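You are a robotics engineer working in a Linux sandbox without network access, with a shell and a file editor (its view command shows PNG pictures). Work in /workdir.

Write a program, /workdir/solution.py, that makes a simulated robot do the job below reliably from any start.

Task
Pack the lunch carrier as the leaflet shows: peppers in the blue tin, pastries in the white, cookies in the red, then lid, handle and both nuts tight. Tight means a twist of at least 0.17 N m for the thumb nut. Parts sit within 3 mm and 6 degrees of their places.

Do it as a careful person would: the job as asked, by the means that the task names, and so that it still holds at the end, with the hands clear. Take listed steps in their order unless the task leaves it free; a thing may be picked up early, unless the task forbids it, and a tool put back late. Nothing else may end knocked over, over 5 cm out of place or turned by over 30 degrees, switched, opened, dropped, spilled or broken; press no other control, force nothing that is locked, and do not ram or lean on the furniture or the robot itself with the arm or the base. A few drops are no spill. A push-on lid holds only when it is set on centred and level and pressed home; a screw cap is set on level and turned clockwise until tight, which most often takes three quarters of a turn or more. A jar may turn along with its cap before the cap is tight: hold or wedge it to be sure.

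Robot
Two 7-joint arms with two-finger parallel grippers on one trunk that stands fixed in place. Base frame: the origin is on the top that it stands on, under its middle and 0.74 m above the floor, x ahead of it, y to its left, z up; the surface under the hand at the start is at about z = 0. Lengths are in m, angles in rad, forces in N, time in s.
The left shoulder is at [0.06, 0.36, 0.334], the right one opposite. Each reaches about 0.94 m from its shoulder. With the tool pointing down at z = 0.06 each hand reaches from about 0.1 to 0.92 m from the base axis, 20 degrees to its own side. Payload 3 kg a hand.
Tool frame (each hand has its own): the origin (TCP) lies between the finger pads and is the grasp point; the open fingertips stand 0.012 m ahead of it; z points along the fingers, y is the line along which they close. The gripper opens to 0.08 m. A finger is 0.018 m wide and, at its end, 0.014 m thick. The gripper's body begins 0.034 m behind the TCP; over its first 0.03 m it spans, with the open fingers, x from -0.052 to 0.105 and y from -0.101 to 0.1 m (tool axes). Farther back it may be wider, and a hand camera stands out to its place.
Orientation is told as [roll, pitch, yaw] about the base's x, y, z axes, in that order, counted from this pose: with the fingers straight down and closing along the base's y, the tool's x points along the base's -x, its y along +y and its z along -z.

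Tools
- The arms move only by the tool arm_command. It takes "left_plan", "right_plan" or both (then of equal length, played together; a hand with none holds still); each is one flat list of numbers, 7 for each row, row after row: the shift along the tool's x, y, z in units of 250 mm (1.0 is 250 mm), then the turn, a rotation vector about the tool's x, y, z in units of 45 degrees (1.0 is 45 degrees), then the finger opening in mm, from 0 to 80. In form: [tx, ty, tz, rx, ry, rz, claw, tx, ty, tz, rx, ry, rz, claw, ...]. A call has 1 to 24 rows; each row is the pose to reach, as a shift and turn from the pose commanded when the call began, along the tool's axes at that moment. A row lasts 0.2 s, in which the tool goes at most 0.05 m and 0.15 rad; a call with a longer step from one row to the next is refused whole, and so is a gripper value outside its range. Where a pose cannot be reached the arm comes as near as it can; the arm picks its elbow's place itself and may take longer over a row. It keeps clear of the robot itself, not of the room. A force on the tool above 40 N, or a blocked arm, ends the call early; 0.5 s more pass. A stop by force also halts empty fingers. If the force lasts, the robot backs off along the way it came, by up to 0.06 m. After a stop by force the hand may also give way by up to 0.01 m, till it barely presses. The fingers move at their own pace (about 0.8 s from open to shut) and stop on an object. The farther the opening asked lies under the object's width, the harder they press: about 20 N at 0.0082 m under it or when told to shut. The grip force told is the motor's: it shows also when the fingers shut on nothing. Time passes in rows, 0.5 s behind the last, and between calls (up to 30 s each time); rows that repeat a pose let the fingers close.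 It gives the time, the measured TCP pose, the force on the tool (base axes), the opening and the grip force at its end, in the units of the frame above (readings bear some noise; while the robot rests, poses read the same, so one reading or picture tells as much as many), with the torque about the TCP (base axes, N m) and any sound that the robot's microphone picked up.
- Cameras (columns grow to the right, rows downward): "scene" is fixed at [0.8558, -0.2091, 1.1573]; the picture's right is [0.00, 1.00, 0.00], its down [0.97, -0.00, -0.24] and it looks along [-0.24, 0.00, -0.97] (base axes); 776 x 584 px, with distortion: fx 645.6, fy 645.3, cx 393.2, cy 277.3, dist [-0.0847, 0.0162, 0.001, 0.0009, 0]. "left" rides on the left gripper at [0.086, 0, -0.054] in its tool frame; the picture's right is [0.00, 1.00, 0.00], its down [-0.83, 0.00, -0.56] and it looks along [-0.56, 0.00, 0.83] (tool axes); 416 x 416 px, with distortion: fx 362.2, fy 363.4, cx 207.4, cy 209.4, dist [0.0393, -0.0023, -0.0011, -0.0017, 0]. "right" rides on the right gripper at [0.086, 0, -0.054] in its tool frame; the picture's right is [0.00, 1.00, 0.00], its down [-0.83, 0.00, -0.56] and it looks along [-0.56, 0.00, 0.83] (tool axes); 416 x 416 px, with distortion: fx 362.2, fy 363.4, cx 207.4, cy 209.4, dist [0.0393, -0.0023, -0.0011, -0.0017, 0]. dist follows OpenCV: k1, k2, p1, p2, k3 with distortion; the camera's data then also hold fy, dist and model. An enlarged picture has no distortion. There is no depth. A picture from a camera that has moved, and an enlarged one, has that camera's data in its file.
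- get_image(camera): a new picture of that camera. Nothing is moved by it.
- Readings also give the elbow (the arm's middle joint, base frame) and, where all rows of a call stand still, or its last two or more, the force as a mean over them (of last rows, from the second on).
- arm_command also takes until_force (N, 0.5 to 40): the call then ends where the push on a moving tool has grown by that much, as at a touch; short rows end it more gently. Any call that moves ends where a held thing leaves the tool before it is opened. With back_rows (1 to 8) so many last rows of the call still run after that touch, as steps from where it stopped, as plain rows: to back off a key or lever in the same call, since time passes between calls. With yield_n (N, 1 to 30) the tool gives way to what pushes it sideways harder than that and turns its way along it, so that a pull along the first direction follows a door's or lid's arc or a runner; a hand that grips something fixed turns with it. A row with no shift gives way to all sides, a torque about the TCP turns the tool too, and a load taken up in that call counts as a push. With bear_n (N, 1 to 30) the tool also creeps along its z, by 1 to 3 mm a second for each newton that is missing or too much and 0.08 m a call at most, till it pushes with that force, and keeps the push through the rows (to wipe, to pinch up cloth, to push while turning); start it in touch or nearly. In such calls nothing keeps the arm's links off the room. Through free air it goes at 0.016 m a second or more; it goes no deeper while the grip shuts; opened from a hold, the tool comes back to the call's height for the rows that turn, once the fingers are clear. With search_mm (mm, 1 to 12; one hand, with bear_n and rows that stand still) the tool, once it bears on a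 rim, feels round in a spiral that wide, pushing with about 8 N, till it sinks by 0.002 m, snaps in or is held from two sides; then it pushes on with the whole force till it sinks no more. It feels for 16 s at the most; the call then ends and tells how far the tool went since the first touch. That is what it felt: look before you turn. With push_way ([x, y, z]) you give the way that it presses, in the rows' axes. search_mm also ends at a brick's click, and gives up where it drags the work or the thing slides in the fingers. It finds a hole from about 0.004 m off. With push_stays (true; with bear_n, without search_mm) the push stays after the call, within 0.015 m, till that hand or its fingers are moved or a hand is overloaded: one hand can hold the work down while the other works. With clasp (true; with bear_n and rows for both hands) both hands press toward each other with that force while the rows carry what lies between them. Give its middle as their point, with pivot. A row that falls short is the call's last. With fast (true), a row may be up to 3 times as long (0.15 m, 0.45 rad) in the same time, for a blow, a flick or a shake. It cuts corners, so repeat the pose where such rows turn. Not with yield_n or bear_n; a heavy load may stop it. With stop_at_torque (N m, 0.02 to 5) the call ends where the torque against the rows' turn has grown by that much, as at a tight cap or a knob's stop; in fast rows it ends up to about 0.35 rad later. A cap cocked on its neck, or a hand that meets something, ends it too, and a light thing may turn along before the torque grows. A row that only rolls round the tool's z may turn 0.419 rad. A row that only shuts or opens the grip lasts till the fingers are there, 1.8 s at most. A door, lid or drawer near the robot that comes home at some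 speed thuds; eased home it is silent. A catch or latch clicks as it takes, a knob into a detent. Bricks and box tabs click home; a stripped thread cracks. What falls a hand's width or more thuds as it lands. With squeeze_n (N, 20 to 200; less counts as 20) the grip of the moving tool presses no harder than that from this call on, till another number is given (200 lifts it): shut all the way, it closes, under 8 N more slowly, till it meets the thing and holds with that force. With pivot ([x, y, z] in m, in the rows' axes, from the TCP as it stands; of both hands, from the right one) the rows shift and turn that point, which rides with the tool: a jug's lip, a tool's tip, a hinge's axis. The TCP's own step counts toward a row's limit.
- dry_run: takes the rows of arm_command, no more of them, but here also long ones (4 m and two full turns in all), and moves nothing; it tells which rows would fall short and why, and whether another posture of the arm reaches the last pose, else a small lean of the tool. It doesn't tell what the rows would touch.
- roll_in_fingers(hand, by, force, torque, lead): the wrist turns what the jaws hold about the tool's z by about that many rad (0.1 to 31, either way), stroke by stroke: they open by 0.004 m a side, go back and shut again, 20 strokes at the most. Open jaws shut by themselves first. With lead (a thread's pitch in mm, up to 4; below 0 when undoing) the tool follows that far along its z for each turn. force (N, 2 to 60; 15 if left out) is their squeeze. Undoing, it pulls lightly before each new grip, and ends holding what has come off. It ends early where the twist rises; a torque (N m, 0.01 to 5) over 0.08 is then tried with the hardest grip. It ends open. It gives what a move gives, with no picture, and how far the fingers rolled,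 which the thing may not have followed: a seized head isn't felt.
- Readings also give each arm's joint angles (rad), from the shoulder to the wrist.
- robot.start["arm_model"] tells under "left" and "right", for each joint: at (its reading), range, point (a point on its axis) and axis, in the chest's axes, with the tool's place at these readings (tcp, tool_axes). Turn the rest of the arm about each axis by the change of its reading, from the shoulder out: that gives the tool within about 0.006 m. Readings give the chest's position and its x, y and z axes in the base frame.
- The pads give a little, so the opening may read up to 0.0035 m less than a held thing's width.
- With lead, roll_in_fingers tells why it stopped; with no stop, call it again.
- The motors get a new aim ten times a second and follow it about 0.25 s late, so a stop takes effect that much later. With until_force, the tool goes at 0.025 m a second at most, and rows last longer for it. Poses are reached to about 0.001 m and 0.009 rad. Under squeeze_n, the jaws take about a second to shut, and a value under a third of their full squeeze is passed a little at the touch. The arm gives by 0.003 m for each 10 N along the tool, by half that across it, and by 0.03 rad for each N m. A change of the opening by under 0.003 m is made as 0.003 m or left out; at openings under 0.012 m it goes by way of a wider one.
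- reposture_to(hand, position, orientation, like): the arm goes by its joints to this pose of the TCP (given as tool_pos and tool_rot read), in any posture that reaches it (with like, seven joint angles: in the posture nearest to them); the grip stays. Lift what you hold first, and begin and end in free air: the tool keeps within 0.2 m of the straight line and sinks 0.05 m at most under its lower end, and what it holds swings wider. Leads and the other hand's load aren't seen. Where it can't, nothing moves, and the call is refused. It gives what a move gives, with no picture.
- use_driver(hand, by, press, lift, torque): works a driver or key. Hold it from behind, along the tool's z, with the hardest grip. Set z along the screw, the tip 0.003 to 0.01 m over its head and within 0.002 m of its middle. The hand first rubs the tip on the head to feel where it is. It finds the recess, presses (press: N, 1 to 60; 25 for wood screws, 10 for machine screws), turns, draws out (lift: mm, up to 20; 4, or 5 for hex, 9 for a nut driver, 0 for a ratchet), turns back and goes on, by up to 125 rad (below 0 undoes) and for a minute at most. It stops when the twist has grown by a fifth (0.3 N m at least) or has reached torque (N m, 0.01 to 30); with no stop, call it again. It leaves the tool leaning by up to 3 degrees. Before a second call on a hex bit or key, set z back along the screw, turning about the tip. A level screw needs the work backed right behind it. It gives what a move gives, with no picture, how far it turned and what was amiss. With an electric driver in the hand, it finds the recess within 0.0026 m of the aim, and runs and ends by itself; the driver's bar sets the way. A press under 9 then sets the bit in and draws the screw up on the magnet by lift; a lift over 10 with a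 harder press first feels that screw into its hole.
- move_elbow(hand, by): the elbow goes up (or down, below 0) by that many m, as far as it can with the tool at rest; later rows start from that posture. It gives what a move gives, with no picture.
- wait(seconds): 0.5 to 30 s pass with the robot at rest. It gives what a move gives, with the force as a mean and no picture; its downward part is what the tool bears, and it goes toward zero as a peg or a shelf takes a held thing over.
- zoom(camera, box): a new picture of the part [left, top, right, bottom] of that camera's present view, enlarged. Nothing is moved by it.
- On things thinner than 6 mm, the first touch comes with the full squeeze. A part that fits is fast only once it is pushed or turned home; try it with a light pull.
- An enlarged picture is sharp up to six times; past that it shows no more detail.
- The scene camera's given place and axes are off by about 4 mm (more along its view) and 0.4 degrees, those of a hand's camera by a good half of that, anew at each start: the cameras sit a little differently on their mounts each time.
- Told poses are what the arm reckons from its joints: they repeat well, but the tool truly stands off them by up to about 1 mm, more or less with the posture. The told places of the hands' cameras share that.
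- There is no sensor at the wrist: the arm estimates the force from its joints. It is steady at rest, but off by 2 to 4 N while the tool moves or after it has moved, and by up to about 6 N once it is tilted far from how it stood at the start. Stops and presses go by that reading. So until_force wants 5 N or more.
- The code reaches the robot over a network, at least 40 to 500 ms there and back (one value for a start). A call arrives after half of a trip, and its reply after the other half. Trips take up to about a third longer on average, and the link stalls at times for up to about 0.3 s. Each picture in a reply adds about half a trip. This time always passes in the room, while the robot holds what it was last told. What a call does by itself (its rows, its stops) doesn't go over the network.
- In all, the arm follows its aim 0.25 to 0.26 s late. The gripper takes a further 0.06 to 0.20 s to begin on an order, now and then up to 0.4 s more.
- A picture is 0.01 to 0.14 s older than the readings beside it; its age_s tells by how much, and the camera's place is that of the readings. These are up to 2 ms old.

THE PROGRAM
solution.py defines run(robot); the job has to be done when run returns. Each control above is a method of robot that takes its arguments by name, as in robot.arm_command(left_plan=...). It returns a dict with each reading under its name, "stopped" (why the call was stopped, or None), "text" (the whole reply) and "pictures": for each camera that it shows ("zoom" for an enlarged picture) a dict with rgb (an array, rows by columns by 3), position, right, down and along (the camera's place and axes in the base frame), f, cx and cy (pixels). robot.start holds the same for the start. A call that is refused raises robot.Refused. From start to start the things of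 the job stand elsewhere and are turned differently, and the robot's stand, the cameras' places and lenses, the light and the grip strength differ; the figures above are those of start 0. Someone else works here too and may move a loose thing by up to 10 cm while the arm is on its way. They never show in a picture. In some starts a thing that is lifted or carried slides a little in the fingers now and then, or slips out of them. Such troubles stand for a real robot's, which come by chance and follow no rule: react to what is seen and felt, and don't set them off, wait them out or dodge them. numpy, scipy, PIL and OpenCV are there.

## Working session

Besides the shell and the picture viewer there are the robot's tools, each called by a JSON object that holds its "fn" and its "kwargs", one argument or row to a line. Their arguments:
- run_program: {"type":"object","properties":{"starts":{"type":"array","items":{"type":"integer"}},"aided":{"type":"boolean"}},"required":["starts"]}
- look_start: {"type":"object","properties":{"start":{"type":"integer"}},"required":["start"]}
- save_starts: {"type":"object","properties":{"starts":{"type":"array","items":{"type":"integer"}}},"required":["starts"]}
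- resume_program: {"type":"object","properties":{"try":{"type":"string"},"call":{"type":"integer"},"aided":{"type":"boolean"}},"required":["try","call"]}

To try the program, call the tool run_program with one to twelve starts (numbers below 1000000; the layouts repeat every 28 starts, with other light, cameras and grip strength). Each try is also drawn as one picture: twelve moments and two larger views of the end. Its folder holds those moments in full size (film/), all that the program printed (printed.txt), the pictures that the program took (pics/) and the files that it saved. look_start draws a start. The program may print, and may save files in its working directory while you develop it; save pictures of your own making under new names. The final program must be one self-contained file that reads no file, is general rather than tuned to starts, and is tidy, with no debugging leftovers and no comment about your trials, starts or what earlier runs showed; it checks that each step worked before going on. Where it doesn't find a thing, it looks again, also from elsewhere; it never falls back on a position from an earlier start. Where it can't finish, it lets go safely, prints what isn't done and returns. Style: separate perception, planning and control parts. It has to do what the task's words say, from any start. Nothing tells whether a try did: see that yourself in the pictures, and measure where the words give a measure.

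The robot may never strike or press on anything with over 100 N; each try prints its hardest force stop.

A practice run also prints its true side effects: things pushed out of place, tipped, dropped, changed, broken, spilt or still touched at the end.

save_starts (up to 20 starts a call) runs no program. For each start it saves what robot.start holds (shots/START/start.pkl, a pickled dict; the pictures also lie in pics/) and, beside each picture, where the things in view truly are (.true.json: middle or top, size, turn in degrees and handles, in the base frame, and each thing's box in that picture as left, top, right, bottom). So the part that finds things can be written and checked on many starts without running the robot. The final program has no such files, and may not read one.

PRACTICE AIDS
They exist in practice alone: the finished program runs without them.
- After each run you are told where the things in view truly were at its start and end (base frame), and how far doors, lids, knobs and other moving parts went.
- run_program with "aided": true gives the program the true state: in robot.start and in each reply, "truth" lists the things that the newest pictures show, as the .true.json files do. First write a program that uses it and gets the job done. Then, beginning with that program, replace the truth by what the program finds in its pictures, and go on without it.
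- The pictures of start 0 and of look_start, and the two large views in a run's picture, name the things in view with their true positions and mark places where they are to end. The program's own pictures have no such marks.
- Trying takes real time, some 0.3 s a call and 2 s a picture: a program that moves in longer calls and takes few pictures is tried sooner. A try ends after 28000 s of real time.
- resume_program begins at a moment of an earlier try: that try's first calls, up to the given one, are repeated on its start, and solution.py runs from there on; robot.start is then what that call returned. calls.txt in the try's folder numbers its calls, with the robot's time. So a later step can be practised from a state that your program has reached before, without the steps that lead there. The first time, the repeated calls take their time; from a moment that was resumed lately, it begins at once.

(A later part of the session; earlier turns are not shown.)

```bash
cd /workdir; cat src/d_plan.py
```

```text
# ======================================================================================================
# Planning: routes and viewpoints
# ======================================================================================================

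ROW_SHIFT, ROW_TURN, ROW_ROLL = 0.045, 0.135, 0.4  # the most that a row may do
HEADROOM = 15 * MM
SECOND_CHOICE = 8.0  # the charge, comparable to seconds, for using the arm that is less well placed


def attitude(heading, lean=0.0):
    """Tool axes for a hand whose camera faces along the heading; a positive lean swings the camera up."""
    return turn(Z, heading) @ turn(Y, lean) @ DOWN


def heading_of(tool):
    return Pose(R=tool.R @ DOWN).yaw


def eye_pose(target, distance, heading, slant):
    """The tool pose from which the camera looks at the target, by `slant` off the vertical."""
    axes = attitude(heading, CAMERA_TILT - slant)
    return Pose(target - distance * axes @ CAMERA.R[:, 2] - axes @ CAMERA_AT, axes)


class Terrain:
    """The height of whatever stands on the table, with each thing widened by a margin."""
    LOW, HIGH = REACH_LOW - 0.15, REACH_HIGH + 0.15

    def __init__(self, bodies, margin):
        self.step = np.clip(margin / 3, 0.7 * MM, 4 * MM)
        self.heights = np.zeros(((self.HIGH - self.LOW) / self.step).astype(int), np.float32)
        for body in bodies:
            for solid in body.shape.solids:
                self.add(solid, body.pose, margin)

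    def cells(self, points):
        return np.clip(((points[:, :2] - self.LOW) / self.step).round().astype(int), 0, np.array(self.heights.shape) - 1)

    def add(self, solid, pose, margin):
        points = pose(solid.points)
        first, last = self.cells(np.array([points.min(0) - margin, points.max(0) + margin]))
        window = np.s_[first[0]:last[0] + 1, first[1]:last[1] + 1]
        places = np.stack(np.mgrid[window], -1) * self.step + self.LOW - pose.p[:2]
        normals = solid.planes[:, :3] @ pose.R.T
        slack = margin * np.hypot(normals[:, 0], normals[:, 1]) - solid.planes[:, 3] - places @ normals[:, :2].T
        upper = normals[:, 2] > -1e-4
        top = (slack[..., upper] / np.maximum(normals[upper, 2], 1e-4)).min(-1)
        covered = top >= (slack[..., ~upper] / normals[~upper, 2]).max(-1)
        if solid.floor is not None:
            top[np.linalg.norm(places, axis=-1) < TIN_INSIDE * MM - margin] = solid.floor * MM
        self.heights[window] = np.maximum(self.heights[window], np.where(covered, top + pose.p[2], 0))

    def gap(self, points):
        """How far the points may sink before one of them touches; below zero, how far they must rise."""
        return float((points[:, 2] - self.heights[tuple(self.cells(points).T)]).min())

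    def cost(self, points):
        """A charge for points that come near, where their place is known only roughly."""
        gap = self.gap(points)
        return np.inf if gap < 0 else max(0.0, 10 - gap / (3 * MM))


def duration(start, goal):
    """About how many seconds an arm takes from one posture to another."""
    return 0.2 * max(np.linalg.norm(goal.tool.p - start.tool.p) / ROW_SHIFT, abs(goal.joints[6] - start.joints[6]) / ROW_TURN)


def straight(start, *goals, pace=1.0):
    """Rows along straight lines through the goals."""
    route = []
    for goal in goals:
        distance, angle = start.gap(goal)
        count = int(max(distance / ROW_SHIFT, angle / ROW_TURN) / pace) + 1
        route += [start.toward(goal, (k + 1) / count) for k in range(count)]
        start = goal
    return route


def sweep(start, goal, swing, count):
    """Poses from the start to the goal, with the heading swung by the given angle on the way."""
    unswung = goal.turned(turn(Z, -swing))
    return [start.toward(unswung, share).turned(turn(Z, swing * share)) for share in np.linspace(0, 1, count + 1)]


def transit(arm, goal, terrain):
    """Rows that take an arm from its last aim to the goal: over the terrain and no higher, and within easy reach."""
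    start, swing = arm.aim, arm.swing(goal)
    distance, angle = start.gap(goal.turned(turn(Z, -swing)))
    poses = sweep(start, goal, swing, int(max(distance / 0.02, (angle + abs(swing)) / 0.12)) + 1)
    poses[1:-1] = [arm.posture(pose).eased for pose in poses[1:-1]]
    needed = np.array([pose.p[2] + max(0, HEADROOM - terrain.gap(arm.hull(pose))) for pose in poses])
    needed = np.maximum(needed, np.maximum(np.r_[needed[1:], 0], np.r_[0, needed[:-1]]) - 5 * MM)
    apart = np.abs(np.arange(len(poses))[:, None] - np.arange(len(poses)))
    needed = (needed - apart * 0.025).max(1)
    heights = np.minimum(np.maximum.accumulate(needed), np.maximum.accumulate(needed[::-1])[::-1])
    raised = [Pose((*pose.p[:2], height), pose.R) for pose, height in zip(poses, heights)]
    raised[1:-1] = [arm.posture(pose).eased for pose in raised[1:-1]]
    route, fine = [start], straight(start, *raised, goal, pace=0.2)
    for pose, following in zip(fine, fine[1:]):
        distance, angle = route[-1].gap(following)
        if distance > ROW_SHIFT or angle > ROW_TURN:
            route.append(pose)
    return route[1:] + [goal]


def viewpoints(arms, bodies, target, distance, slant, headings, offsets=(0,)):
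    """Poses that look at a target from some offsets of one of the headings (in degrees), and the arm to take them.

    The easiest series is chosen, and begins at its nearer end. The first arm is preferred.
    """
    terrain, options = Terrain(bodies, 15 * MM), []
    for arm, heading in itertools.product(arms, headings):
        postures = [arm.posture(eye_pose(target, distance, (heading + offset) * DEG, slant * DEG)) for offset in offsets]
        cost = SECOND_CHOICE * arms.index(arm)
        cost += sum(posture.strain + terrain.cost(arm.hull(posture.tool)) for posture in postures)
        for series in (postures, postures[::-1]):
            way = sum(map(duration, [arm.posture(arm.tool)] + series, series))
            options.append((cost + way, arm, [posture.tool for posture in series]))
    return min(options, key=lambda option: option[0])[1:]


# ======================================================================================================
# Planning: the places on the carrier, and grips
# ======================================================================================================

SEATS = {'blue tin': 4.3, 'white tin': 54.2, 'red tin': 92.2, 'lid': 122.0, 'handle': 148.0, 'nut': 151.8}
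THREAD_START, PITCH = 158.0, 1.0
QUADRANTS = [(22.7, 22.7), (-22.7, -22.7), (-22.7, 22.7), (22.7, -22.7)]
FILLINGS = {  # each tin's food, and the places in it
    'blue tin': ('pepper', QUADRANTS),
    'white tin': ('pastry', [(27.7, 0), (-27.7, 0)]),
    'red tin': ('cookie', QUADRANTS),
}
HEADINGS = np.arange(0, 360, 15) * DEG
FOOD_YAWS = np.array([0, -10, 10, -20, 20, -30, 30]) * DEG
NUT_YAWS = np.array([0, 180, -25, 25, 155, 205]) * DEG
STROKE = 110 * DEG  # how far the fingers can turn a nut beside the handle


@dataclass
class Place:
    """Where a part belongs, in millimetres over the frame or over the topmost tin, and its possible yaws there."""
    kind: str
    spot: tuple
    yaws: tuple
    on_tin: bool = False

    def base(self, table):
        return table.top if self.on_tin else table.frame

    def poses(self, table):
        return [self.base(table).pose @ Pose(np.array(self.spot) * MM, turn(Z, yaw)) for yaw in self.yaws]

    def height(self, table):
        return self.poses(table)[0].p[2]

    def entry(self, table):
        """The height of the part's base at which it meets the rods, or the lid its tin."""
        if self.kind == 'lid':
            return self.height(table) + TIN_FOOT * MM
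        return (ROD_TOP - TIN_HEIGHT.get(self.kind, LUG_BOTTOM) + LUG_BOTTOM) * MM

    def nearest(self, table, pose):
        return min(self.poses(table), key=lambda target: target.gap(pose)[1])

    def error(self, table, body):
        """How far a body is from this place, and by what angle."""
        target = self.nearest(table, body.pose)
        angle = body.pose.tilt if body.shape.round else target.gap(body.pose)[1]
        return np.linalg.norm(target(body.shape.centre) - body.centre), angle


def leaflet_order():
    """All places, in the order in which the leaflet fills them.

    A food's x points to the middle of its tin. A nut's place is where it stops on its rod before it is turned.
    """
    both_ways, places = (0, np.pi), []
    for tin, (food, spots) in FILLINGS.items():
        places.append(Place(tin, (0, 0, SEATS[tin]), both_ways))
        places += [Place(food, (x, y, TIN_FLOOR), bearing((-x, -y)) + FOOD_YAWS, on_tin=True) for x, y in spots]
    places.append(Place('lid', (0, 0, SEATS['lid'] - SEATS['red tin']), HEADINGS, on_tin=True))
    places.append(Place('handle', (0, 0, SEATS['handle']), both_ways))
    return places + [Place('nut', (side * ROD_X, 0, THREAD_START), NUT_YAWS) for side in SIDES]


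@dataclass
class Hold:
    """How a part is held, in millimetres and degrees."""
    width: float
    claw: float  # the opening to ask for; food is soft or brittle, and is barely squeezed
    height: float  # of the TCP over the part's base
    inset: float = 0.0  # of the TCP toward the tin's middle, so that the fingertips clear its wall
    lean: float = 0.0  # of the hand toward the tin's middle, so that it clears the rods


HOLDS = {
    'pepper': Hold(39, 35, 33, 6.2, 13), 'pastry': Hold(50, 47, 21, 7, 6), 'cookie': Hold(40, 36, 16.5, 6, 6),
    'nut': Hold(24.6, 0, 15.5), 'lid': Hold(25.4, 0, 28.5), 'handle': Hold(15.5, 0, 36.2),
    **{name: Hold(8, 0, height - 5) for name, height in TIN_HEIGHT.items()},
}
FOOD_DROP = 24 * MM  # the most that food may fall into its place, where the fingers can't follow it down


@dataclass
class Grip:
    """The tool's pose in a part's frame, the part's width there, and how much less this grip is liked."""
    pose: Pose
    width: float
    cost: float = 0.0
    play: float = 13 * MM

    @property
    def wide(self):
        """The opening on the way to the part."""
        return min(self.width + self.play, 80 * MM)

    @property
    def slack(self):
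        """The opening that just lets go of the part."""
        return self.width + 2.7 * MM


def usual_grips(kind):
    """The grips by which a part is put into the carrier; for round parts, those at one heading."""
    hold = HOLDS[kind]
    point, width = Z * hold.height * MM, hold.width * MM
    if kind in TIN_HEIGHT:
        wall = (TIN_INSIDE + TIN_OUTSIDE) / 2 * MM * Y
        return [Grip(Pose(point + side * wall + Z * abs(lean) / 16 * MM, attitude(heading, lean * DEG)), width, abs(lean) / 3)
                for lean in (0, -16, 16, -30, 30) for side in SIDES for heading in (0, np.pi)]
    if kind == 'handle':
        return [Grip(Pose(point, turn(X, roll * DEG) @ attitude(heading)), width, abs(roll) / 8)
                for roll in (0, -12, 12, -24, 24) for heading in (0, np.pi)]
    if kind in FOODS:
        point, lean = point + X * hold.inset * MM, hold.lean * DEG
        return [Grip(Pose(point, attitude(heading, sign * lean)), width, flipped + cramped, play * MM)
                for heading, sign, flipped in ((0, 1, 0), (np.pi, -1, 2)) for play, cramped in ((13, 0), (4, 9))]
    return [Grip(Pose(point, DOWN), width)]


def righting_grips(body, offsets=((0, 0), (3, 3), (6, 7))):
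    """Grips that close along the level axis about which a fallen part must turn to stand.

    The offsets move the grip toward the part's top and away from the table.
    """
    height, width = (24, 72) if body.kind == 'handle' else (HOLDS[body.kind].height * 0.73, HOLDS[body.kind].width)
    up = body.pose.R.T @ Z
    away = turn(Z, np.sign(up[1]) * np.pi / 2 if body.kind == 'handle' else bearing(up))
    leans = np.arange(0, body.pose.tilt + 2 * DEG, 4 * DEG)
    return [Grip(Pose(away @ (raised, 0, height + along) * MM, away @ turn(Y, lean) @ turn(Z, flip) @ DOWN),
                 width * MM, raised / 4)
            for lean, flip, (along, raised) in itertools.product(leans, (0, np.pi), offsets)]


def cramped_grips(body):
    """Slanted, shallow and narrow variants of the plain grips, good enough to move a part out of a tight corner."""
    if body.fallen:
        plain = sorted(righting_grips(body, [(2, 3.5)]), key=lambda grip: (body.pose.R @ grip.pose.R)[2, 2])[:2]
    elif body.kind in TIN_HEIGHT:
        plain = [Grip(Pose(R=turn(Z, angle * DEG)) @ grip.pose, grip.width, abs(angle) / 30)
                 for grip in usual_grips(body.kind)[:4] for angle in (0, -45, 45)]
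    else:
        hold = HOLDS[body.kind]
        plain = [Grip(Pose(Z * hold.height * MM, attitude(heading)), hold.width * MM)
                 for heading in (0, np.pi)[:1 if body.shape.round else 2]]
    variants = itertools.product(plain, (0, -16, 16, -32, 32), (0, -4, 4), (0, 3, 5.8), (13, 5))
    return [Grip(grip.pose @ Pose(np.array([aside, 0, -back]) * MM, turn(Y, lean * DEG)), grip.width,
                 grip.cost + abs(lean) / 16 + abs(aside) / 4 + back + (13 - play) / 4, play * MM)
            for grip, lean, aside, back, play in variants]


class Room:
    """Judges how much room the hand has among some bodies when it comes straight down."""
    MARGINS, COSTS, CLEARANCE = (7 * MM, 4 * MM, 2 * MM), (0.0, 1.5, 5.0), 1.2 * MM

    def __init__(self, bodies):
        self.terrains = [Terrain(bodies, margin) for margin in self.MARGINS]
        self.rough = Terrain(bodies, 12 * MM)

    def cost(self, points):
        """Nothing for ample room, more for less, and infinity where the points don't fit."""
        fits = (cost for cost, terrain in zip(self.COSTS, self.terrains) if terrain.gap(points) > self.CLEARANCE)
        return next(fits, np.inf)

    def effort(self, arm, posture, swings=()):
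        """The charge for the arm's links and joints as it comes down to a posture, and swings the hand there."""
        passed = [posture.tool.raised(0.09), *(posture.tool.spun(swing) for swing in swings)]
        return self.rough.cost(posture.skin) + max(posture.strain, *(arm.posture(tool).strain for tool in passed))

    def rise(self, points):
        """How far the points must rise to fit."""
        return max(0.0, self.CLEARANCE - self.terrains[-1].gap(points))


@dataclass
class Transfer:
    """One way to move a part: with which arm and grip, from where, and to where."""
    arm: object
    grip: Grip
    origin: Pose
    target: Pose

    @property
    def pick(self):
        return self.origin @ self.grip.pose

    @property
    def release(self):
        return self.target @ self.grip.pose


def transfers(arms, body, grips, targets, others, tried=(), drop=0.0, swings=()):
    """The ways to bring a body to a target, or to at most `drop` over it, that leave room for the hand. Best first.

    At the target, the hand must be able to turn by the swings, and should not hide the part from the other hand's camera.
    Ways like those that have been tried are liked less.
    """
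    room, own = Room(others), Room([body])
    origins = [body.pose.spun(angle) for angle in HEADINGS] if body.shape.round and not body.fallen else [body.pose]

    def worn(arm, tool):
        return 4.0 * sum(way.arm is arm and all(np.less(tool.gap(pose), (15 * MM, 25 * DEG)))
                         for way in tried for pose in (way.pick, way.release))

    def picks(arm, grip):
        now = arm.posture(arm.tool)
        for origin in origins:
            tool = origin @ grip.pose
            hand = tool(hand_skin(grip.wide))
            cost = SECOND_CHOICE * arms.index(arm) + grip.cost + room.cost(hand) + own.cost(hand)
            if cost < np.inf:
                posture = arm.posture(tool)
                yield cost + worn(arm, tool) + room.effort(arm, posture) + duration(now, posture), origin, posture

    def releases(arm, grip):
        for number, target in enumerate(targets):
            tool = target @ grip.pose
            hand = tool(hand_skin(grip.slack if drop else grip.wide))
            rise = room.rise(hand)
            if rise <= drop:
                posture = arm.posture(tool.raised(rise))
                cost = room.cost(hand + Z * (rise + 1e-4)) + rise / (4 * MM) + (0.4 * number if drop else 0)
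                hiding = max(0.0, arm.sign * (target.p - tool.p)[1] - 20 * MM) / (4 * MM)
                yield cost + hiding + worn(arm, tool) + room.effort(arm, posture, swings), target, posture

    def possible(options):
        return [option for option in options if option[0] < np.inf]

    starts = [(arm, grip, possible(picks(arm, grip))) for arm in arms for grip in grips]
    starts = sorted((start for start in starts if start[2]), key=lambda start: min(option[0] for option in start[2]))
    whole = ((arm, grip, firsts, possible(releases(arm, grip))) for arm, grip, firsts in starts)
    ways = [(first + second + duration(start, end), Transfer(arm, grip, origin, target))
            for arm, grip, firsts, seconds in itertools.islice((entry for entry in whole if entry[3]), 24)
            for (first, origin, start), (second, target, end) in itertools.product(firsts, seconds)]
    return [way for _, way in sorted(ways, key=lambda entry: entry[0])]


def handiest(arms, body, poses, others):
    """Of some poses in which a fallen part might be laid down, those from which it can best be stood up."""
    room = Room(others)
    grips = [grip for grip in righting_grips(body)
             if (poses[0] @ grip.pose)(hand_skin(grip.wide))[:, 2].min() > (MAT_TOP + 2) * MM]
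    grips = sorted(grips, key=lambda grip: grip.pose.R[2, 2])[:10]

    def cost(arm, pose, grip):
        tool = pose @ grip.pose
        hand = grip.cost + room.cost(tool(hand_skin(grip.wide)))
        return hand + room.effort(arm, arm.posture(tool)) if hand < np.inf else hand

    costs = np.array([min(cost(arm, pose, grip) for arm in arms for grip in grips) for pose in poses])
    return [pose for pose, cost in zip(poses, costs) if cost < costs.min() + 3]


def release_pose(arm, target, carrier):
    """The tool pose at which to let go of food: as deep as the opened fingers fit, if need be a little off the wall."""
    terrain, options = Terrain(carrier, 1.5 * MM), []
    for inward in (0, 0.6 * MM, 1.2 * MM):
        tool = arm.bringing(target @ Pose(X * inward))
        rise = max(0, -terrain.gap(tool(hand_skin(arm.transfer.grip.slack)))) + Room.CLEARANCE
        options.append((rise + 4 * inward, tool.raised(rise)))
    return min(options, key=lambda option: option[0])[1]


def free_poses(table, body):
    """Poses in which a part may be put down on a mat, upright or fallen as it is now, with nothing near it.

    The spots are preferred that are roomy, far from tall things, and near the part.
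    """
    radius = body.shape.radius + 5 * MM
    spots = np.vstack([mat.pose(corners(*(np.linspace(-reach, reach, 7) for reach in
                                          (mat.shape.solids[0].points.max(0)[:2] - radius) / MM), (MAT_TOP,)))
                       for mat in table.mats])
    skins = np.vstack([other.skin[::5] for other in table.bodies(but=body) if other not in table.mats])
    room, off_tall, off_body = (np.linalg.norm(spots[:, None, :2] - points[:, :2], axis=2).min(1)
                                for points in (skins, skins[skins[:, 2] > 0.1], body.centre[None]))
    merit = np.minimum(room, radius + 60 * MM) + 0.3 * np.minimum(off_tall, 0.18) - 0.12 * np.abs(off_body - 0.1)
    spots = [spots[k] for k in np.argsort(-merit) if room[k] > radius + 15 * MM][:6]
    return [at_rest(body.at(Pose(spot, turn(Z, yaw) @ body.pose.R)), table.mats).pose
            for spot in spots for yaw in HEADINGS[::2]]


def return_pose(arm, table):
    """Where to put an arm's load down again: where it came from, unless a free spot is much easier for the hand."""
    room, part = Room(table.bodies()), arm.load.at(arm.transfer.origin)

    def cost(target):
        tool = arm.bringing(target)
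        hand = room.cost(tool(hand_skin(arm.transfer.grip.wide)) + Z * 2 * MM)
        return hand + room.effort(arm, arm.posture(tool)) + (0 if target is part.pose else SECOND_CHOICE)

    return min(([] if table.lodges(part) else [part.pose]) + free_poses(table, part), key=cost)
```

```bash
cd /workdir; cat src/e_control.py
```

```text
# ======================================================================================================
# Control: routes to arm commands
# ======================================================================================================

ROWS_PER_CALL = 24
TOUCH, PUSH = 6.0, 12.0  # newtons
TIGHT = 0.17  # newton metres
NUT_SQUEEZE = 22  # newtons: the pads then slip on a nut that is tight, before the carrier turns along
TWIST_STEP = 5 * DEG
NUT_FLATS = 22.7 * MM  # the width of a nut across its flats
OFF_NUT = (HOLDS['nut'].width + 6) * MM  # the opening at which the fingers pass round a nut
PARKING = {'left': (0.48, 0.5, 0.36), 'right': (0.43, -0.65, 0.36)}  # beside the work, in free air
HOVER = (ROD_TOP + 14) * MM  # the height of a part's base over the carrier, before it goes down


class Mishap(Exception):
    """A step did not go as planned."""


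class Arm:
    """One arm: its latest readings, its camera and what it carries."""

    def __init__(self, robot, side):
        self.robot, self.side = robot, side
        self.sign = 1 if side == 'left' else -1
        self.shoulder = np.array(robot.start['chest position']) + robot.start['arm_model'][side]['point'][0]
        self.lens = robot.start['pictures'][side]
        self.parking = Pose(PARKING[side], DOWN)
        self.mount = None  # the correction of the camera's told place, once it is calibrated
        self.other = None
        self.load = None  # the carried body, with its pose in the tool frame
        self.transfer = None  # how it was taken
        self.read(robot.start)
        self.aim, self.claw = self.tool, self.opening  # what the arm and the fingers were last told

    def read(self, reply):
        angles = Rotation.from_euler('xyz', reply[f'{self.side}_tool_rot'])
        self.tool = Pose(reply[f'{self.side}_tool_pos'], angles.as_matrix() @ DOWN)
        self.opening = reply[f'{self.side}_gripper_width']
        self.squeeze = reply[f'{self.side}_gripper_force']
        self.torque = np.array(reply[f'{self.side}_ft_torque'])
        self.joints = np.array(reply[f'{self.side}_joint angles'])

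    @property
    def carried(self):
        return self.load and self.load.at(self.tool @ self.load.pose)

    @property
    def pinching(self):
        """Whether the fingers have stopped on something."""
        return self.squeeze > 1.5 and self.opening > self.claw + 0.5 * MM

    @property
    def firmness(self):
        """How firmly the load's pose in the fingers is known."""
        return belief((2.5, 0.6, 2.5), (1.5, 2 if self.load.kind in FOODS else 4, 2), self.tool.R)

    def pause(self, seconds):
        self.read(self.robot.wait(seconds=seconds))

    def hold(self, body):
        self.load = body.at(self.tool.inverse() @ body.pose)

    def bringing(self, target):
        """The tool pose that brings the load to a pose. A round load keeps the spin at which it was taken."""
        return target @ self.load.pose.inverse()

    def posture(self, tool):
        return Posture(self.shoulder, self.sign, tool)

    def hull(self, tool):
        """Points all over the hand and its load, and under the arm's links."""
        points = [tool(hand_skin(max(self.opening, self.claw))), self.posture(tool).skin]
        return np.vstack(points + ([tool(self.load.skin)] if self.load else []))

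    def swing(self, goal):
        """By how much the heading must change on the way to the goal, keeping within the wrist's range."""
        sideways = wrap(bearing(goal.p - self.shoulder) - bearing(self.aim.p - self.shoulder))
        rough = self.sign * (self.posture(goal).joints[6] - self.joints[6]) + sideways
        return rough + wrap(heading_of(goal) - heading_of(self.aim) - rough)

    def is_at(self, goal, distance=6 * MM, angle=2 * DEG):
        return all(np.less(self.tool.gap(goal), (distance, angle)))

    def plan(self, route):
        """A route's poses as rows, counted from the last aim. A number in a route sets the fingers."""
        rows, back, pose, claw, spin = [], self.aim.inverse(), self.aim, self.claw, np.zeros(3)
        for item in route:
            pose, claw = (item, claw) if isinstance(item, Pose) else (pose, item)
            step = back @ pose
            short = turn_vector(step.R)
            spin = min(short, short - 2 * np.pi * unit(short), key=lambda option: np.linalg.norm(option - spin))
            rows.append([*step.p / 0.25, *spin / (45 * DEG), float(np.clip(claw / MM, 0, 80))])
        return rows

    def reaches(self, goal):
        """Whether the arm can get over a pose and then down to it."""
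        lead = Pose((*goal.p[:2], max(goal.p[2] + 0.05, 0.21)), goal.R)
        route = [self.posture(pose).eased for pose in sweep(self.tool, lead, self.swing(lead), 10)[1:-1]] + [lead, goal]
        reply = self.robot.dry_run(**{f'{self.side}_plan': np.ravel(self.plan(route)).tolist()})
        return 'fall short' not in reply['text']

    @property
    def wound(self):
        """Whether the upper arm has turned half round, as it may when it passes the vertical."""
        return abs(self.joints[2]) > np.pi / 2

    def raise_elbow(self):
        """The elbow drifts to the side as the hand moves. Bring it back up, where the plans expect it.

        An upper arm that leans back has to be held closer to that, or it winds round on its way forward.
        """
        for _ in range(3):
            aside = abs(np.sin(self.joints[1]) * np.sin(self.joints[2]))
            if aside > (0.28 if self.joints[1] > 0 else 0.18) and not self.wound:
                self.read(self.robot.move_elbow(hand=self.side, by=0.3))

    def run(self, route, **options):
        """Play a route. Returns why it was stopped, if it was."""
        return play({self: route}, **options)

    def go(self, *goals, pace=1.0, **options):
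        """Go straight through some poses. Returns why the move was stopped, if it was."""
        for _ in range(3):
            stopped = self.run(straight(self.aim, *goals, pace=pace), **options)
            if not slipped(stopped):
                return stopped
            goals = goals[-1:]
        raise Mishap('the grip does not hold')

    def rise(self, height, pace=1.0):
        if self.go(self.aim.raised(height), pace=pace):
            raise Mishap('the hand is held down')

    def clear_off(self):
        """Go straight up until the load is higher than the rods, or the empty hand higher than the whole carrier."""
        missing = (HOVER if self.load else HOVER + 25 * MM) - self.hull(self.tool)[:, 2].min()
        if missing > 2 * MM:
            self.rise(missing)

    def feel(self, *goals, force=TOUCH):
        """Go straight through some poses, slowly. Returns whether a touch of that force ended the move."""
        return bool(self.go(*goals, pace=0.5, until_force=force))

    def grip(self, kind):
        """Close on a part. Food is held by the opening alone, which is asked for again where the fingers overshoot."""
        claw = HOLDS[kind].claw * MM
        for _ in range(3):
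            self.run([claw], squeeze_n=20 if kind in FOODS else 200)
            if self.opening > claw - 1.5 * MM:
                break

    def let_go(self, opening):
        self.run([opening])
        self.load = self.transfer = None

    def roll(self, start, angle):
        """Rows that only turn the tool about its own axis; clockwise, seen from above, for a positive angle."""
        count = int(abs(angle) / ROW_ROLL) + 1
        return [start.spun(angle * (k + 1) / count) for k in range(count)]

    def regrip(self, middle):
        """Let go of a nut, turn back to where a stroke begins, and take hold of it again."""
        rows = self.roll(self.aim, turn_vector(self.aim.R.T @ middle.spun(-STROKE / 2).R)[2])
        self.run([OFF_NUT, *rows, rows[-1], 0.0], squeeze_n=NUT_SQUEEZE)
        if not self.pinching:
            raise Mishap('the nut is not between the fingers')

    def stroke(self, middle):
        """Take a new hold of a nut and turn it clockwise. Returns whether it was felt to slip between the pads."""
        self.regrip(middle)
        before = self.opening
        if self.run(self.roll(self.aim, STROKE)):
            raise Mishap('the turn of a nut was stopped')
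        return abs(self.opening - before) > 0.3 * MM

    def twist(self, middle):
        """Turn a nut in small steps until it begins to force the fingers off its flats.

        Returns the torque that it bears then, read against open fingers.
        """
        self.regrip(middle)
        narrowest = self.opening
        for _ in range(int(STROKE / TWIST_STEP)):
            self.run([self.aim.spun(TWIST_STEP)])
            narrowest = min(narrowest, self.opening)
            if narrowest + 0.2 * MM < self.opening and narrowest < NUT_FLATS + 0.5 * MM:
                break
        held = self.torque[2]
        self.let_go(OFF_NUT)
        return held - self.torque[2]

    def blinds(self):
        return [(solid, pose, 2 * MM) for solid, pose in hand_pieces(self.tool, self.opening)]

    def look(self, centre=None, radius=None):
        """A picture from the hand's camera; enlarged round a ball, if one is given."""
        if centre is None:
            picture = self.robot.get_image(camera=self.side)['pictures'][self.side]
        else:
            seen = (self.tool @ CAMERA @ (self.mount or Pose())).inverse()(centre)
            depth, edge = max(seen[2], 0.03), min(self.lens['rgb'].shape[:2])
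            half = np.clip(self.lens['f'] * radius / depth * np.linalg.norm(seen) / depth, edge / 12, edge / 2)
            middle = np.clip(seen[:2] / depth * self.lens['f'] + (self.lens['cx'], self.lens['cy']), half, edge - half)
            box = np.r_[middle - half, middle + half].round().astype(int).tolist()
            picture = self.robot.zoom(camera=self.side, box=box)['pictures']['zoom']
        return View(picture, self.mount, self.blinds()[:2 * len(FINGER)] + self.other.blinds())


def slipped(stopped):
    """Whether a call ended because the grip went slack. A light grip does that without losing its load, too."""
    return 'left the tool' in (stopped or '')


def play(routes, **options):
    """Play one call's worth of the routes of one or both arms together. Returns why it was stopped, if it was."""
    plans = {arm: arm.plan(route[:ROWS_PER_CALL]) for arm, route in routes.items()}
    count = max(map(len, plans.values()))
    flat = {f'{arm.side}_plan': np.ravel(rows + rows[-1:] * (count - len(rows))).tolist() for arm, rows in plans.items()}
    reply = next(iter(plans)).robot.arm_command(**flat, **options)
    for arm, rows in plans.items():
        arm.read(reply)
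        arm.other.read(reply)
        last = np.array(rows[-1])
        arm.aim, arm.claw = arm.aim @ Pose(last[:3] * 0.25, turn(last[3:6], 45 * DEG)), last[6] * MM
        on_course = not reply['stopped'] and arm.is_at(arm.aim, 2 * MM, DEG)
        arm.aim = arm.aim.toward(arm.tool, 0.35 if on_course else 1)  # the joints move in steps, so readings scatter
    return reply['stopped']


# ======================================================================================================
# Control: what the two arms do together, guided by their cameras
# ======================================================================================================

TOURS = (  # what the left and the right camera look at: x, y, the distance, and the slant in degrees
    [((0.48, 0.15, 0.56, 15), (0.46, -0.42, 0.60, 22)), ((0.52, 0.25, 0.45, 0), (0.48, -0.28, 0.52, 0)),
     ((0.52, 0.03, 0.45, 0), (0.50, -0.52, 0.52, 0))],
    [((0.62, 0.00, 0.45, 15), (0.58, -0.60, 0.50, 15)), ((0.60, 0.40, 0.45, 15), (0.55, -0.20, 0.45, 15)),
     ((0.42, 0.35, 0.50, 0), (0.34, -0.30, 0.50, 0))],
)


class Crew:
    """Both arms, and what they know of the table."""

    def __init__(self, robot):
        self.robot = robot
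        self.left, self.right = self.arms = Arm(robot, 'left'), Arm(robot, 'right')
        self.left.other, self.right.other = self.right, self.left
        self.table = Table()
        self.tried = []  # the ways in which the present step has been set about

    def advance(self, goals):
        """Take one or both hands through free air toward their goals, as far as one call goes."""
        terrain = Terrain(self.table.bodies(), 15 * MM)
        stopped = play({arm: transit(arm, goal, terrain) for arm, goal in goals.items()})
        if stopped and not slipped(stopped):
            raise Mishap(f'a move was stopped: {stopped}')
        for arm in goals:
            if stopped and arm.load:
                self.check_load(arm)
            arm.raise_elbow()

    def unwind(self, arm):
        """Turn an upper arm back, in the free air of its parking place."""
        for _ in range(3):
            if not arm.is_at(arm.parking, 50 * MM, 20 * DEG):
                self.advance({arm: arm.parking})
        arm.read(self.robot.reposture_to(hand=arm.side, position=arm.parking.p.tolist(), orientation=[0, 0, 0],
                                         like=arm.posture(arm.parking).joints.tolist()))
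        arm.aim = arm.tool

    def travel(self, goals):
        """Take one or both hands to their goals."""
        for _ in range(6):
            for arm in goals:
                if arm.wound:
                    self.unwind(arm)
            remaining = {arm: goal for arm, goal in goals.items() if not arm.is_at(goal, 3 * MM, DEG)}
            if not remaining:
                return
            self.advance(remaining)
        if not all(arm.is_at(goal, 15 * MM, 4 * DEG) for arm, goal in goals.items()):
            raise Mishap('a hand did not get to its goal')

    def posts(self, arm):
        """Two poses from which a hand can watch the other one work on the carrier, the nearer one first."""
        return viewpoints([arm], self.table.bodies(), self.table.frame.pose.p + Z * ROD_TOP * MM, 0.42, 60,
                          -arm.sign * np.array([90, 100, 110]), (-30, 30))[1]

    def make_way(self, arm, points):
        """Take the other hand out of the way of this one, which is going to work at some points."""
        def clear(pose):
            return all(arm.sign * (point - pose.p)[1] > 0.08 and np.linalg.norm((point - pose.p)[:2]) > 0.24 for point in points)

        if not clear(arm.other.tool):
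            self.travel({arm.other: next(filter(clear, self.posts(arm.other)), arm.other.parking)})

    def watch(self, arm, centre, radius, count):
        """Pictures from one or both of an arm's watch posts."""
        views = []
        for post in self.posts(arm)[:count]:
            if not arm.is_at(post, 20 * MM, 4 * DEG):
                self.travel({arm: post})
            views.append(arm.look(centre, radius))
        return views

    def survey(self):
        """Look the table over, from a second set of places too if need be, and find everything anew."""
        shots = []
        for tour in TOURS:
            for stop in tour:
                self.travel({arm: eye_pose(np.array([x, y, 0]), distance, 0, slant * DEG)
                             for arm, (x, y, distance, slant) in zip(self.arms, stop)})
                shots += [(arm, arm.look()) for arm in self.arms]
            views = [view for _, view in shots]
            furnished = self.table.locate_fixtures(views)
            if self.table.locate_carrier(views):
                for arm, view in shots:
                    view.mount = arm.mount or self.calibrate(arm)
                if self.table.locate_parts(views) and furnished:
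                    return
        if not self.table.carrier:
            raise Mishap('the frame is not to be seen')

    def calibrate(self, arm):
        """Find how a camera sits on its mount, by looking at the frame from three sides."""
        frame, views = self.table.frame, []
        self.make_way(arm, [frame.centre + 0.2 * side * Y for side in SIDES])
        ahead = bearing(frame.centre - arm.shoulder) / DEG
        for pose in viewpoints([arm], self.table.bodies(), frame.centre, 0.27, 34, ahead + np.arange(-40, 41, 20), (80, 0, -80))[1]:
            self.travel({arm: pose})
            views.append(arm.look(frame.centre, 0.115))
        fit_well([frame], views, [RESTING], 6 * MM, calibrate=True)
        if frame.quality < PRESENT:
            raise Mishap('the frame is not where it was seen')
        arm.mount = views[0].mount
        return arm.mount

    def look_round(self, centre, distance):
        """Two pictures of a spot from above, taken from two sides."""
        arms = sorted(self.arms, key=lambda arm: np.linalg.norm(centre - arm.shoulder))
        arm, poses = viewpoints(arms, self.table.bodies(), centre, distance, 35, range(0, 360, 10), (-40, 40))
        self.make_way(arm, [pose.p for pose in poses])
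        views = []
        for pose in poses:
            self.travel({arm: pose})
            views.append(arm.look())
        return views

    def look_in(self, arm, place, tin):
        """Two pictures of a place in a tin: from where the hand is, and from about a quarter turn further round."""
        views = [arm.look(tin.centre, 0.085)]
        distance, headings = (HOVER + 0.1 - place[2]) / np.cos(22 * DEG), heading_of(arm.tool) / DEG + np.array([-75, 75])
        self.travel({arm: viewpoints([arm], self.table.bodies(), place, distance, 22, headings)[1][0]})
        return views + [arm.look(tin.centre, 0.085)]

    def inspect(self, body):
        """Look at a part on the table, or round where it lay, and note how it lies now."""
        others = [other for other in self.table.bodies(but=body) if other not in self.table.mats]
        found = find(self.look_round(body.centre, 0.24 + body.shape.radius), {body.kind: 1}, self.table.mats, others)
        if not found:
            self.table.phantoms.append(body)
            raise Mishap(f'the {body.kind} is not where it was seen')
        body.pose = found[0].pose

    def choose(self, body, grips, targets, **options):
        """The best way to bring a body to one of the targets that an arm can really go, if there is any."""
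        favourite = self.right if body.kind in (*TIN_HEIGHT, 'lid') else self.left
        verdicts = {}

        def within_reach(way, pose):
            key = (way.arm, *pose.p.round(4), *pose.R.round(3).ravel())
            if key not in verdicts and len(verdicts) < 40:
                self.make_way(way.arm, [way.pick.p, way.target.p])
                verdicts[key] = way.arm.reaches(pose)
            return verdicts.get(key)

        ways = transfers((favourite, favourite.other), body, grips, targets, self.table.bodies(but=body), self.tried, **options)
        return next((way for way in ways if within_reach(way, way.release) and within_reach(way, way.pick)), None)

    def pick(self, body, way):
        """Take a part up. Returns False, with its pose corrected, if it doesn't lie as was thought."""
        arm, grip = way.arm, way.grip
        lead = (70 if body.kind in TIN_HEIGHT else 45) * MM
        self.make_way(arm, [way.pick.p])
        arm.claw = grip.wide
        self.travel({arm: way.pick.raised(lead)})
        others = [other for other in self.table.bodies(but=body) if other not in self.table.fixtures]
        mats = None if self.table.lodges(body) else self.table.mats
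        seen = refit(body.at(way.origin), [arm.look()], mats, others, least_paint=SHADED)
        if seen.quality < PRESENT:
            self.tried.append(way)
            self.inspect(body)
            return False
        body.pose, pick = seen.pose, seen.pose @ grip.pose
        if any(np.greater(pick.gap(way.pick), (7 * MM, 10 * DEG))):
            return False
        self.tried.append(way)
        if Terrain(self.table.bodies(but=body), MM).gap(pick(hand_skin(grip.wide))) < 0:
            return False
        if arm.feel(pick.raised(lead - 15 * MM), pick):
            raise Mishap(f'the fingers met something on their way down to the {body.kind}')
        arm.grip(body.kind)
        self.table.loose.remove(body)
        arm.hold(seen.at(seen.pose.shifted(arm.tool.R[:, 1] * ((arm.tool.p - pick.p) @ arm.tool.R[:, 1]))))
        arm.transfer = Transfer(arm, grip, seen.pose, way.target)
        arm.rise(25 * MM, pace=0.4)
        self.check_load(arm)
        return True

    def holds(self, arm):
        """Whether the load is still in the fingers; how it sits there is noted. Food is held too lightly to be felt."""
        held, view = arm.carried, arm.look()
        fit_well([held], [view], [arm.firmness], 4 * MM)
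        seen = shows(held, [view], least_paint=SHADED)
        if seen:
            arm.hold(held)
        if held.kind in FOODS:
            return seen
        if not arm.pinching:
            arm.pause(1.0)
        return arm.pinching

    def check_load(self, arm):
        """See that the load is still in the fingers. Returns by what angle it has turned in them."""
        before = arm.load
        if not self.holds(arm):
            raise Mishap(f'the {before.kind} is not in the fingers')
        return before.pose.gap(arm.load.pose)[1]

    def set_down(self, arm, target):
        """Stand the load on the table."""
        self.make_way(arm, [target.p])
        self.travel({arm: arm.bringing(target).raised(25 * MM)})
        arm.feel(arm.bringing(target).raised(MM))
        self.table.loose.append(arm.load.at(target))
        arm.let_go(arm.transfer.grip.wide)
        arm.rise(40 * MM)

    def free_hands(self):
        """Put back what a hand holds, and take both hands up and away from what they were at."""
        for arm in self.arms:
            if arm.load and self.holds(arm):
                arm.clear_off()
                self.set_down(arm, return_pose(arm, self.table))
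            elif arm.load or arm.pinching:
                arm.let_go(arm.opening + 4 * MM)
            arm.clear_off()

    def track(self, base, seen, views, scenery):
        """Take note of where a part of the carrier has been seen."""
        if seen.quality < PRESENT or not turned_right(seen, views, scenery):
            raise Mishap('the carrier is not where it was seen')
        self.table.follow(base, seen.pose)

    def gauge(self, arm, views, base):
        """Measure the load and a part of the carrier in the same pictures, so that the cameras' errors cancel."""
        held, seen = arm.carried, base.at(base.pose)
        scenery = [body for body in self.table.carrier if body is not base]
        fit_well([held, seen], views, [arm.firmness, STANDING], 3.5 * MM, scenery)
        self.track(base, seen, views, [held, *scenery])
        if not shows(held, views, [seen, *scenery], SHADED) or not turned_right(held, views, [seen, *scenery]):
            raise Mishap(f'the {held.kind} is not held as was thought')
        arm.hold(held)
```

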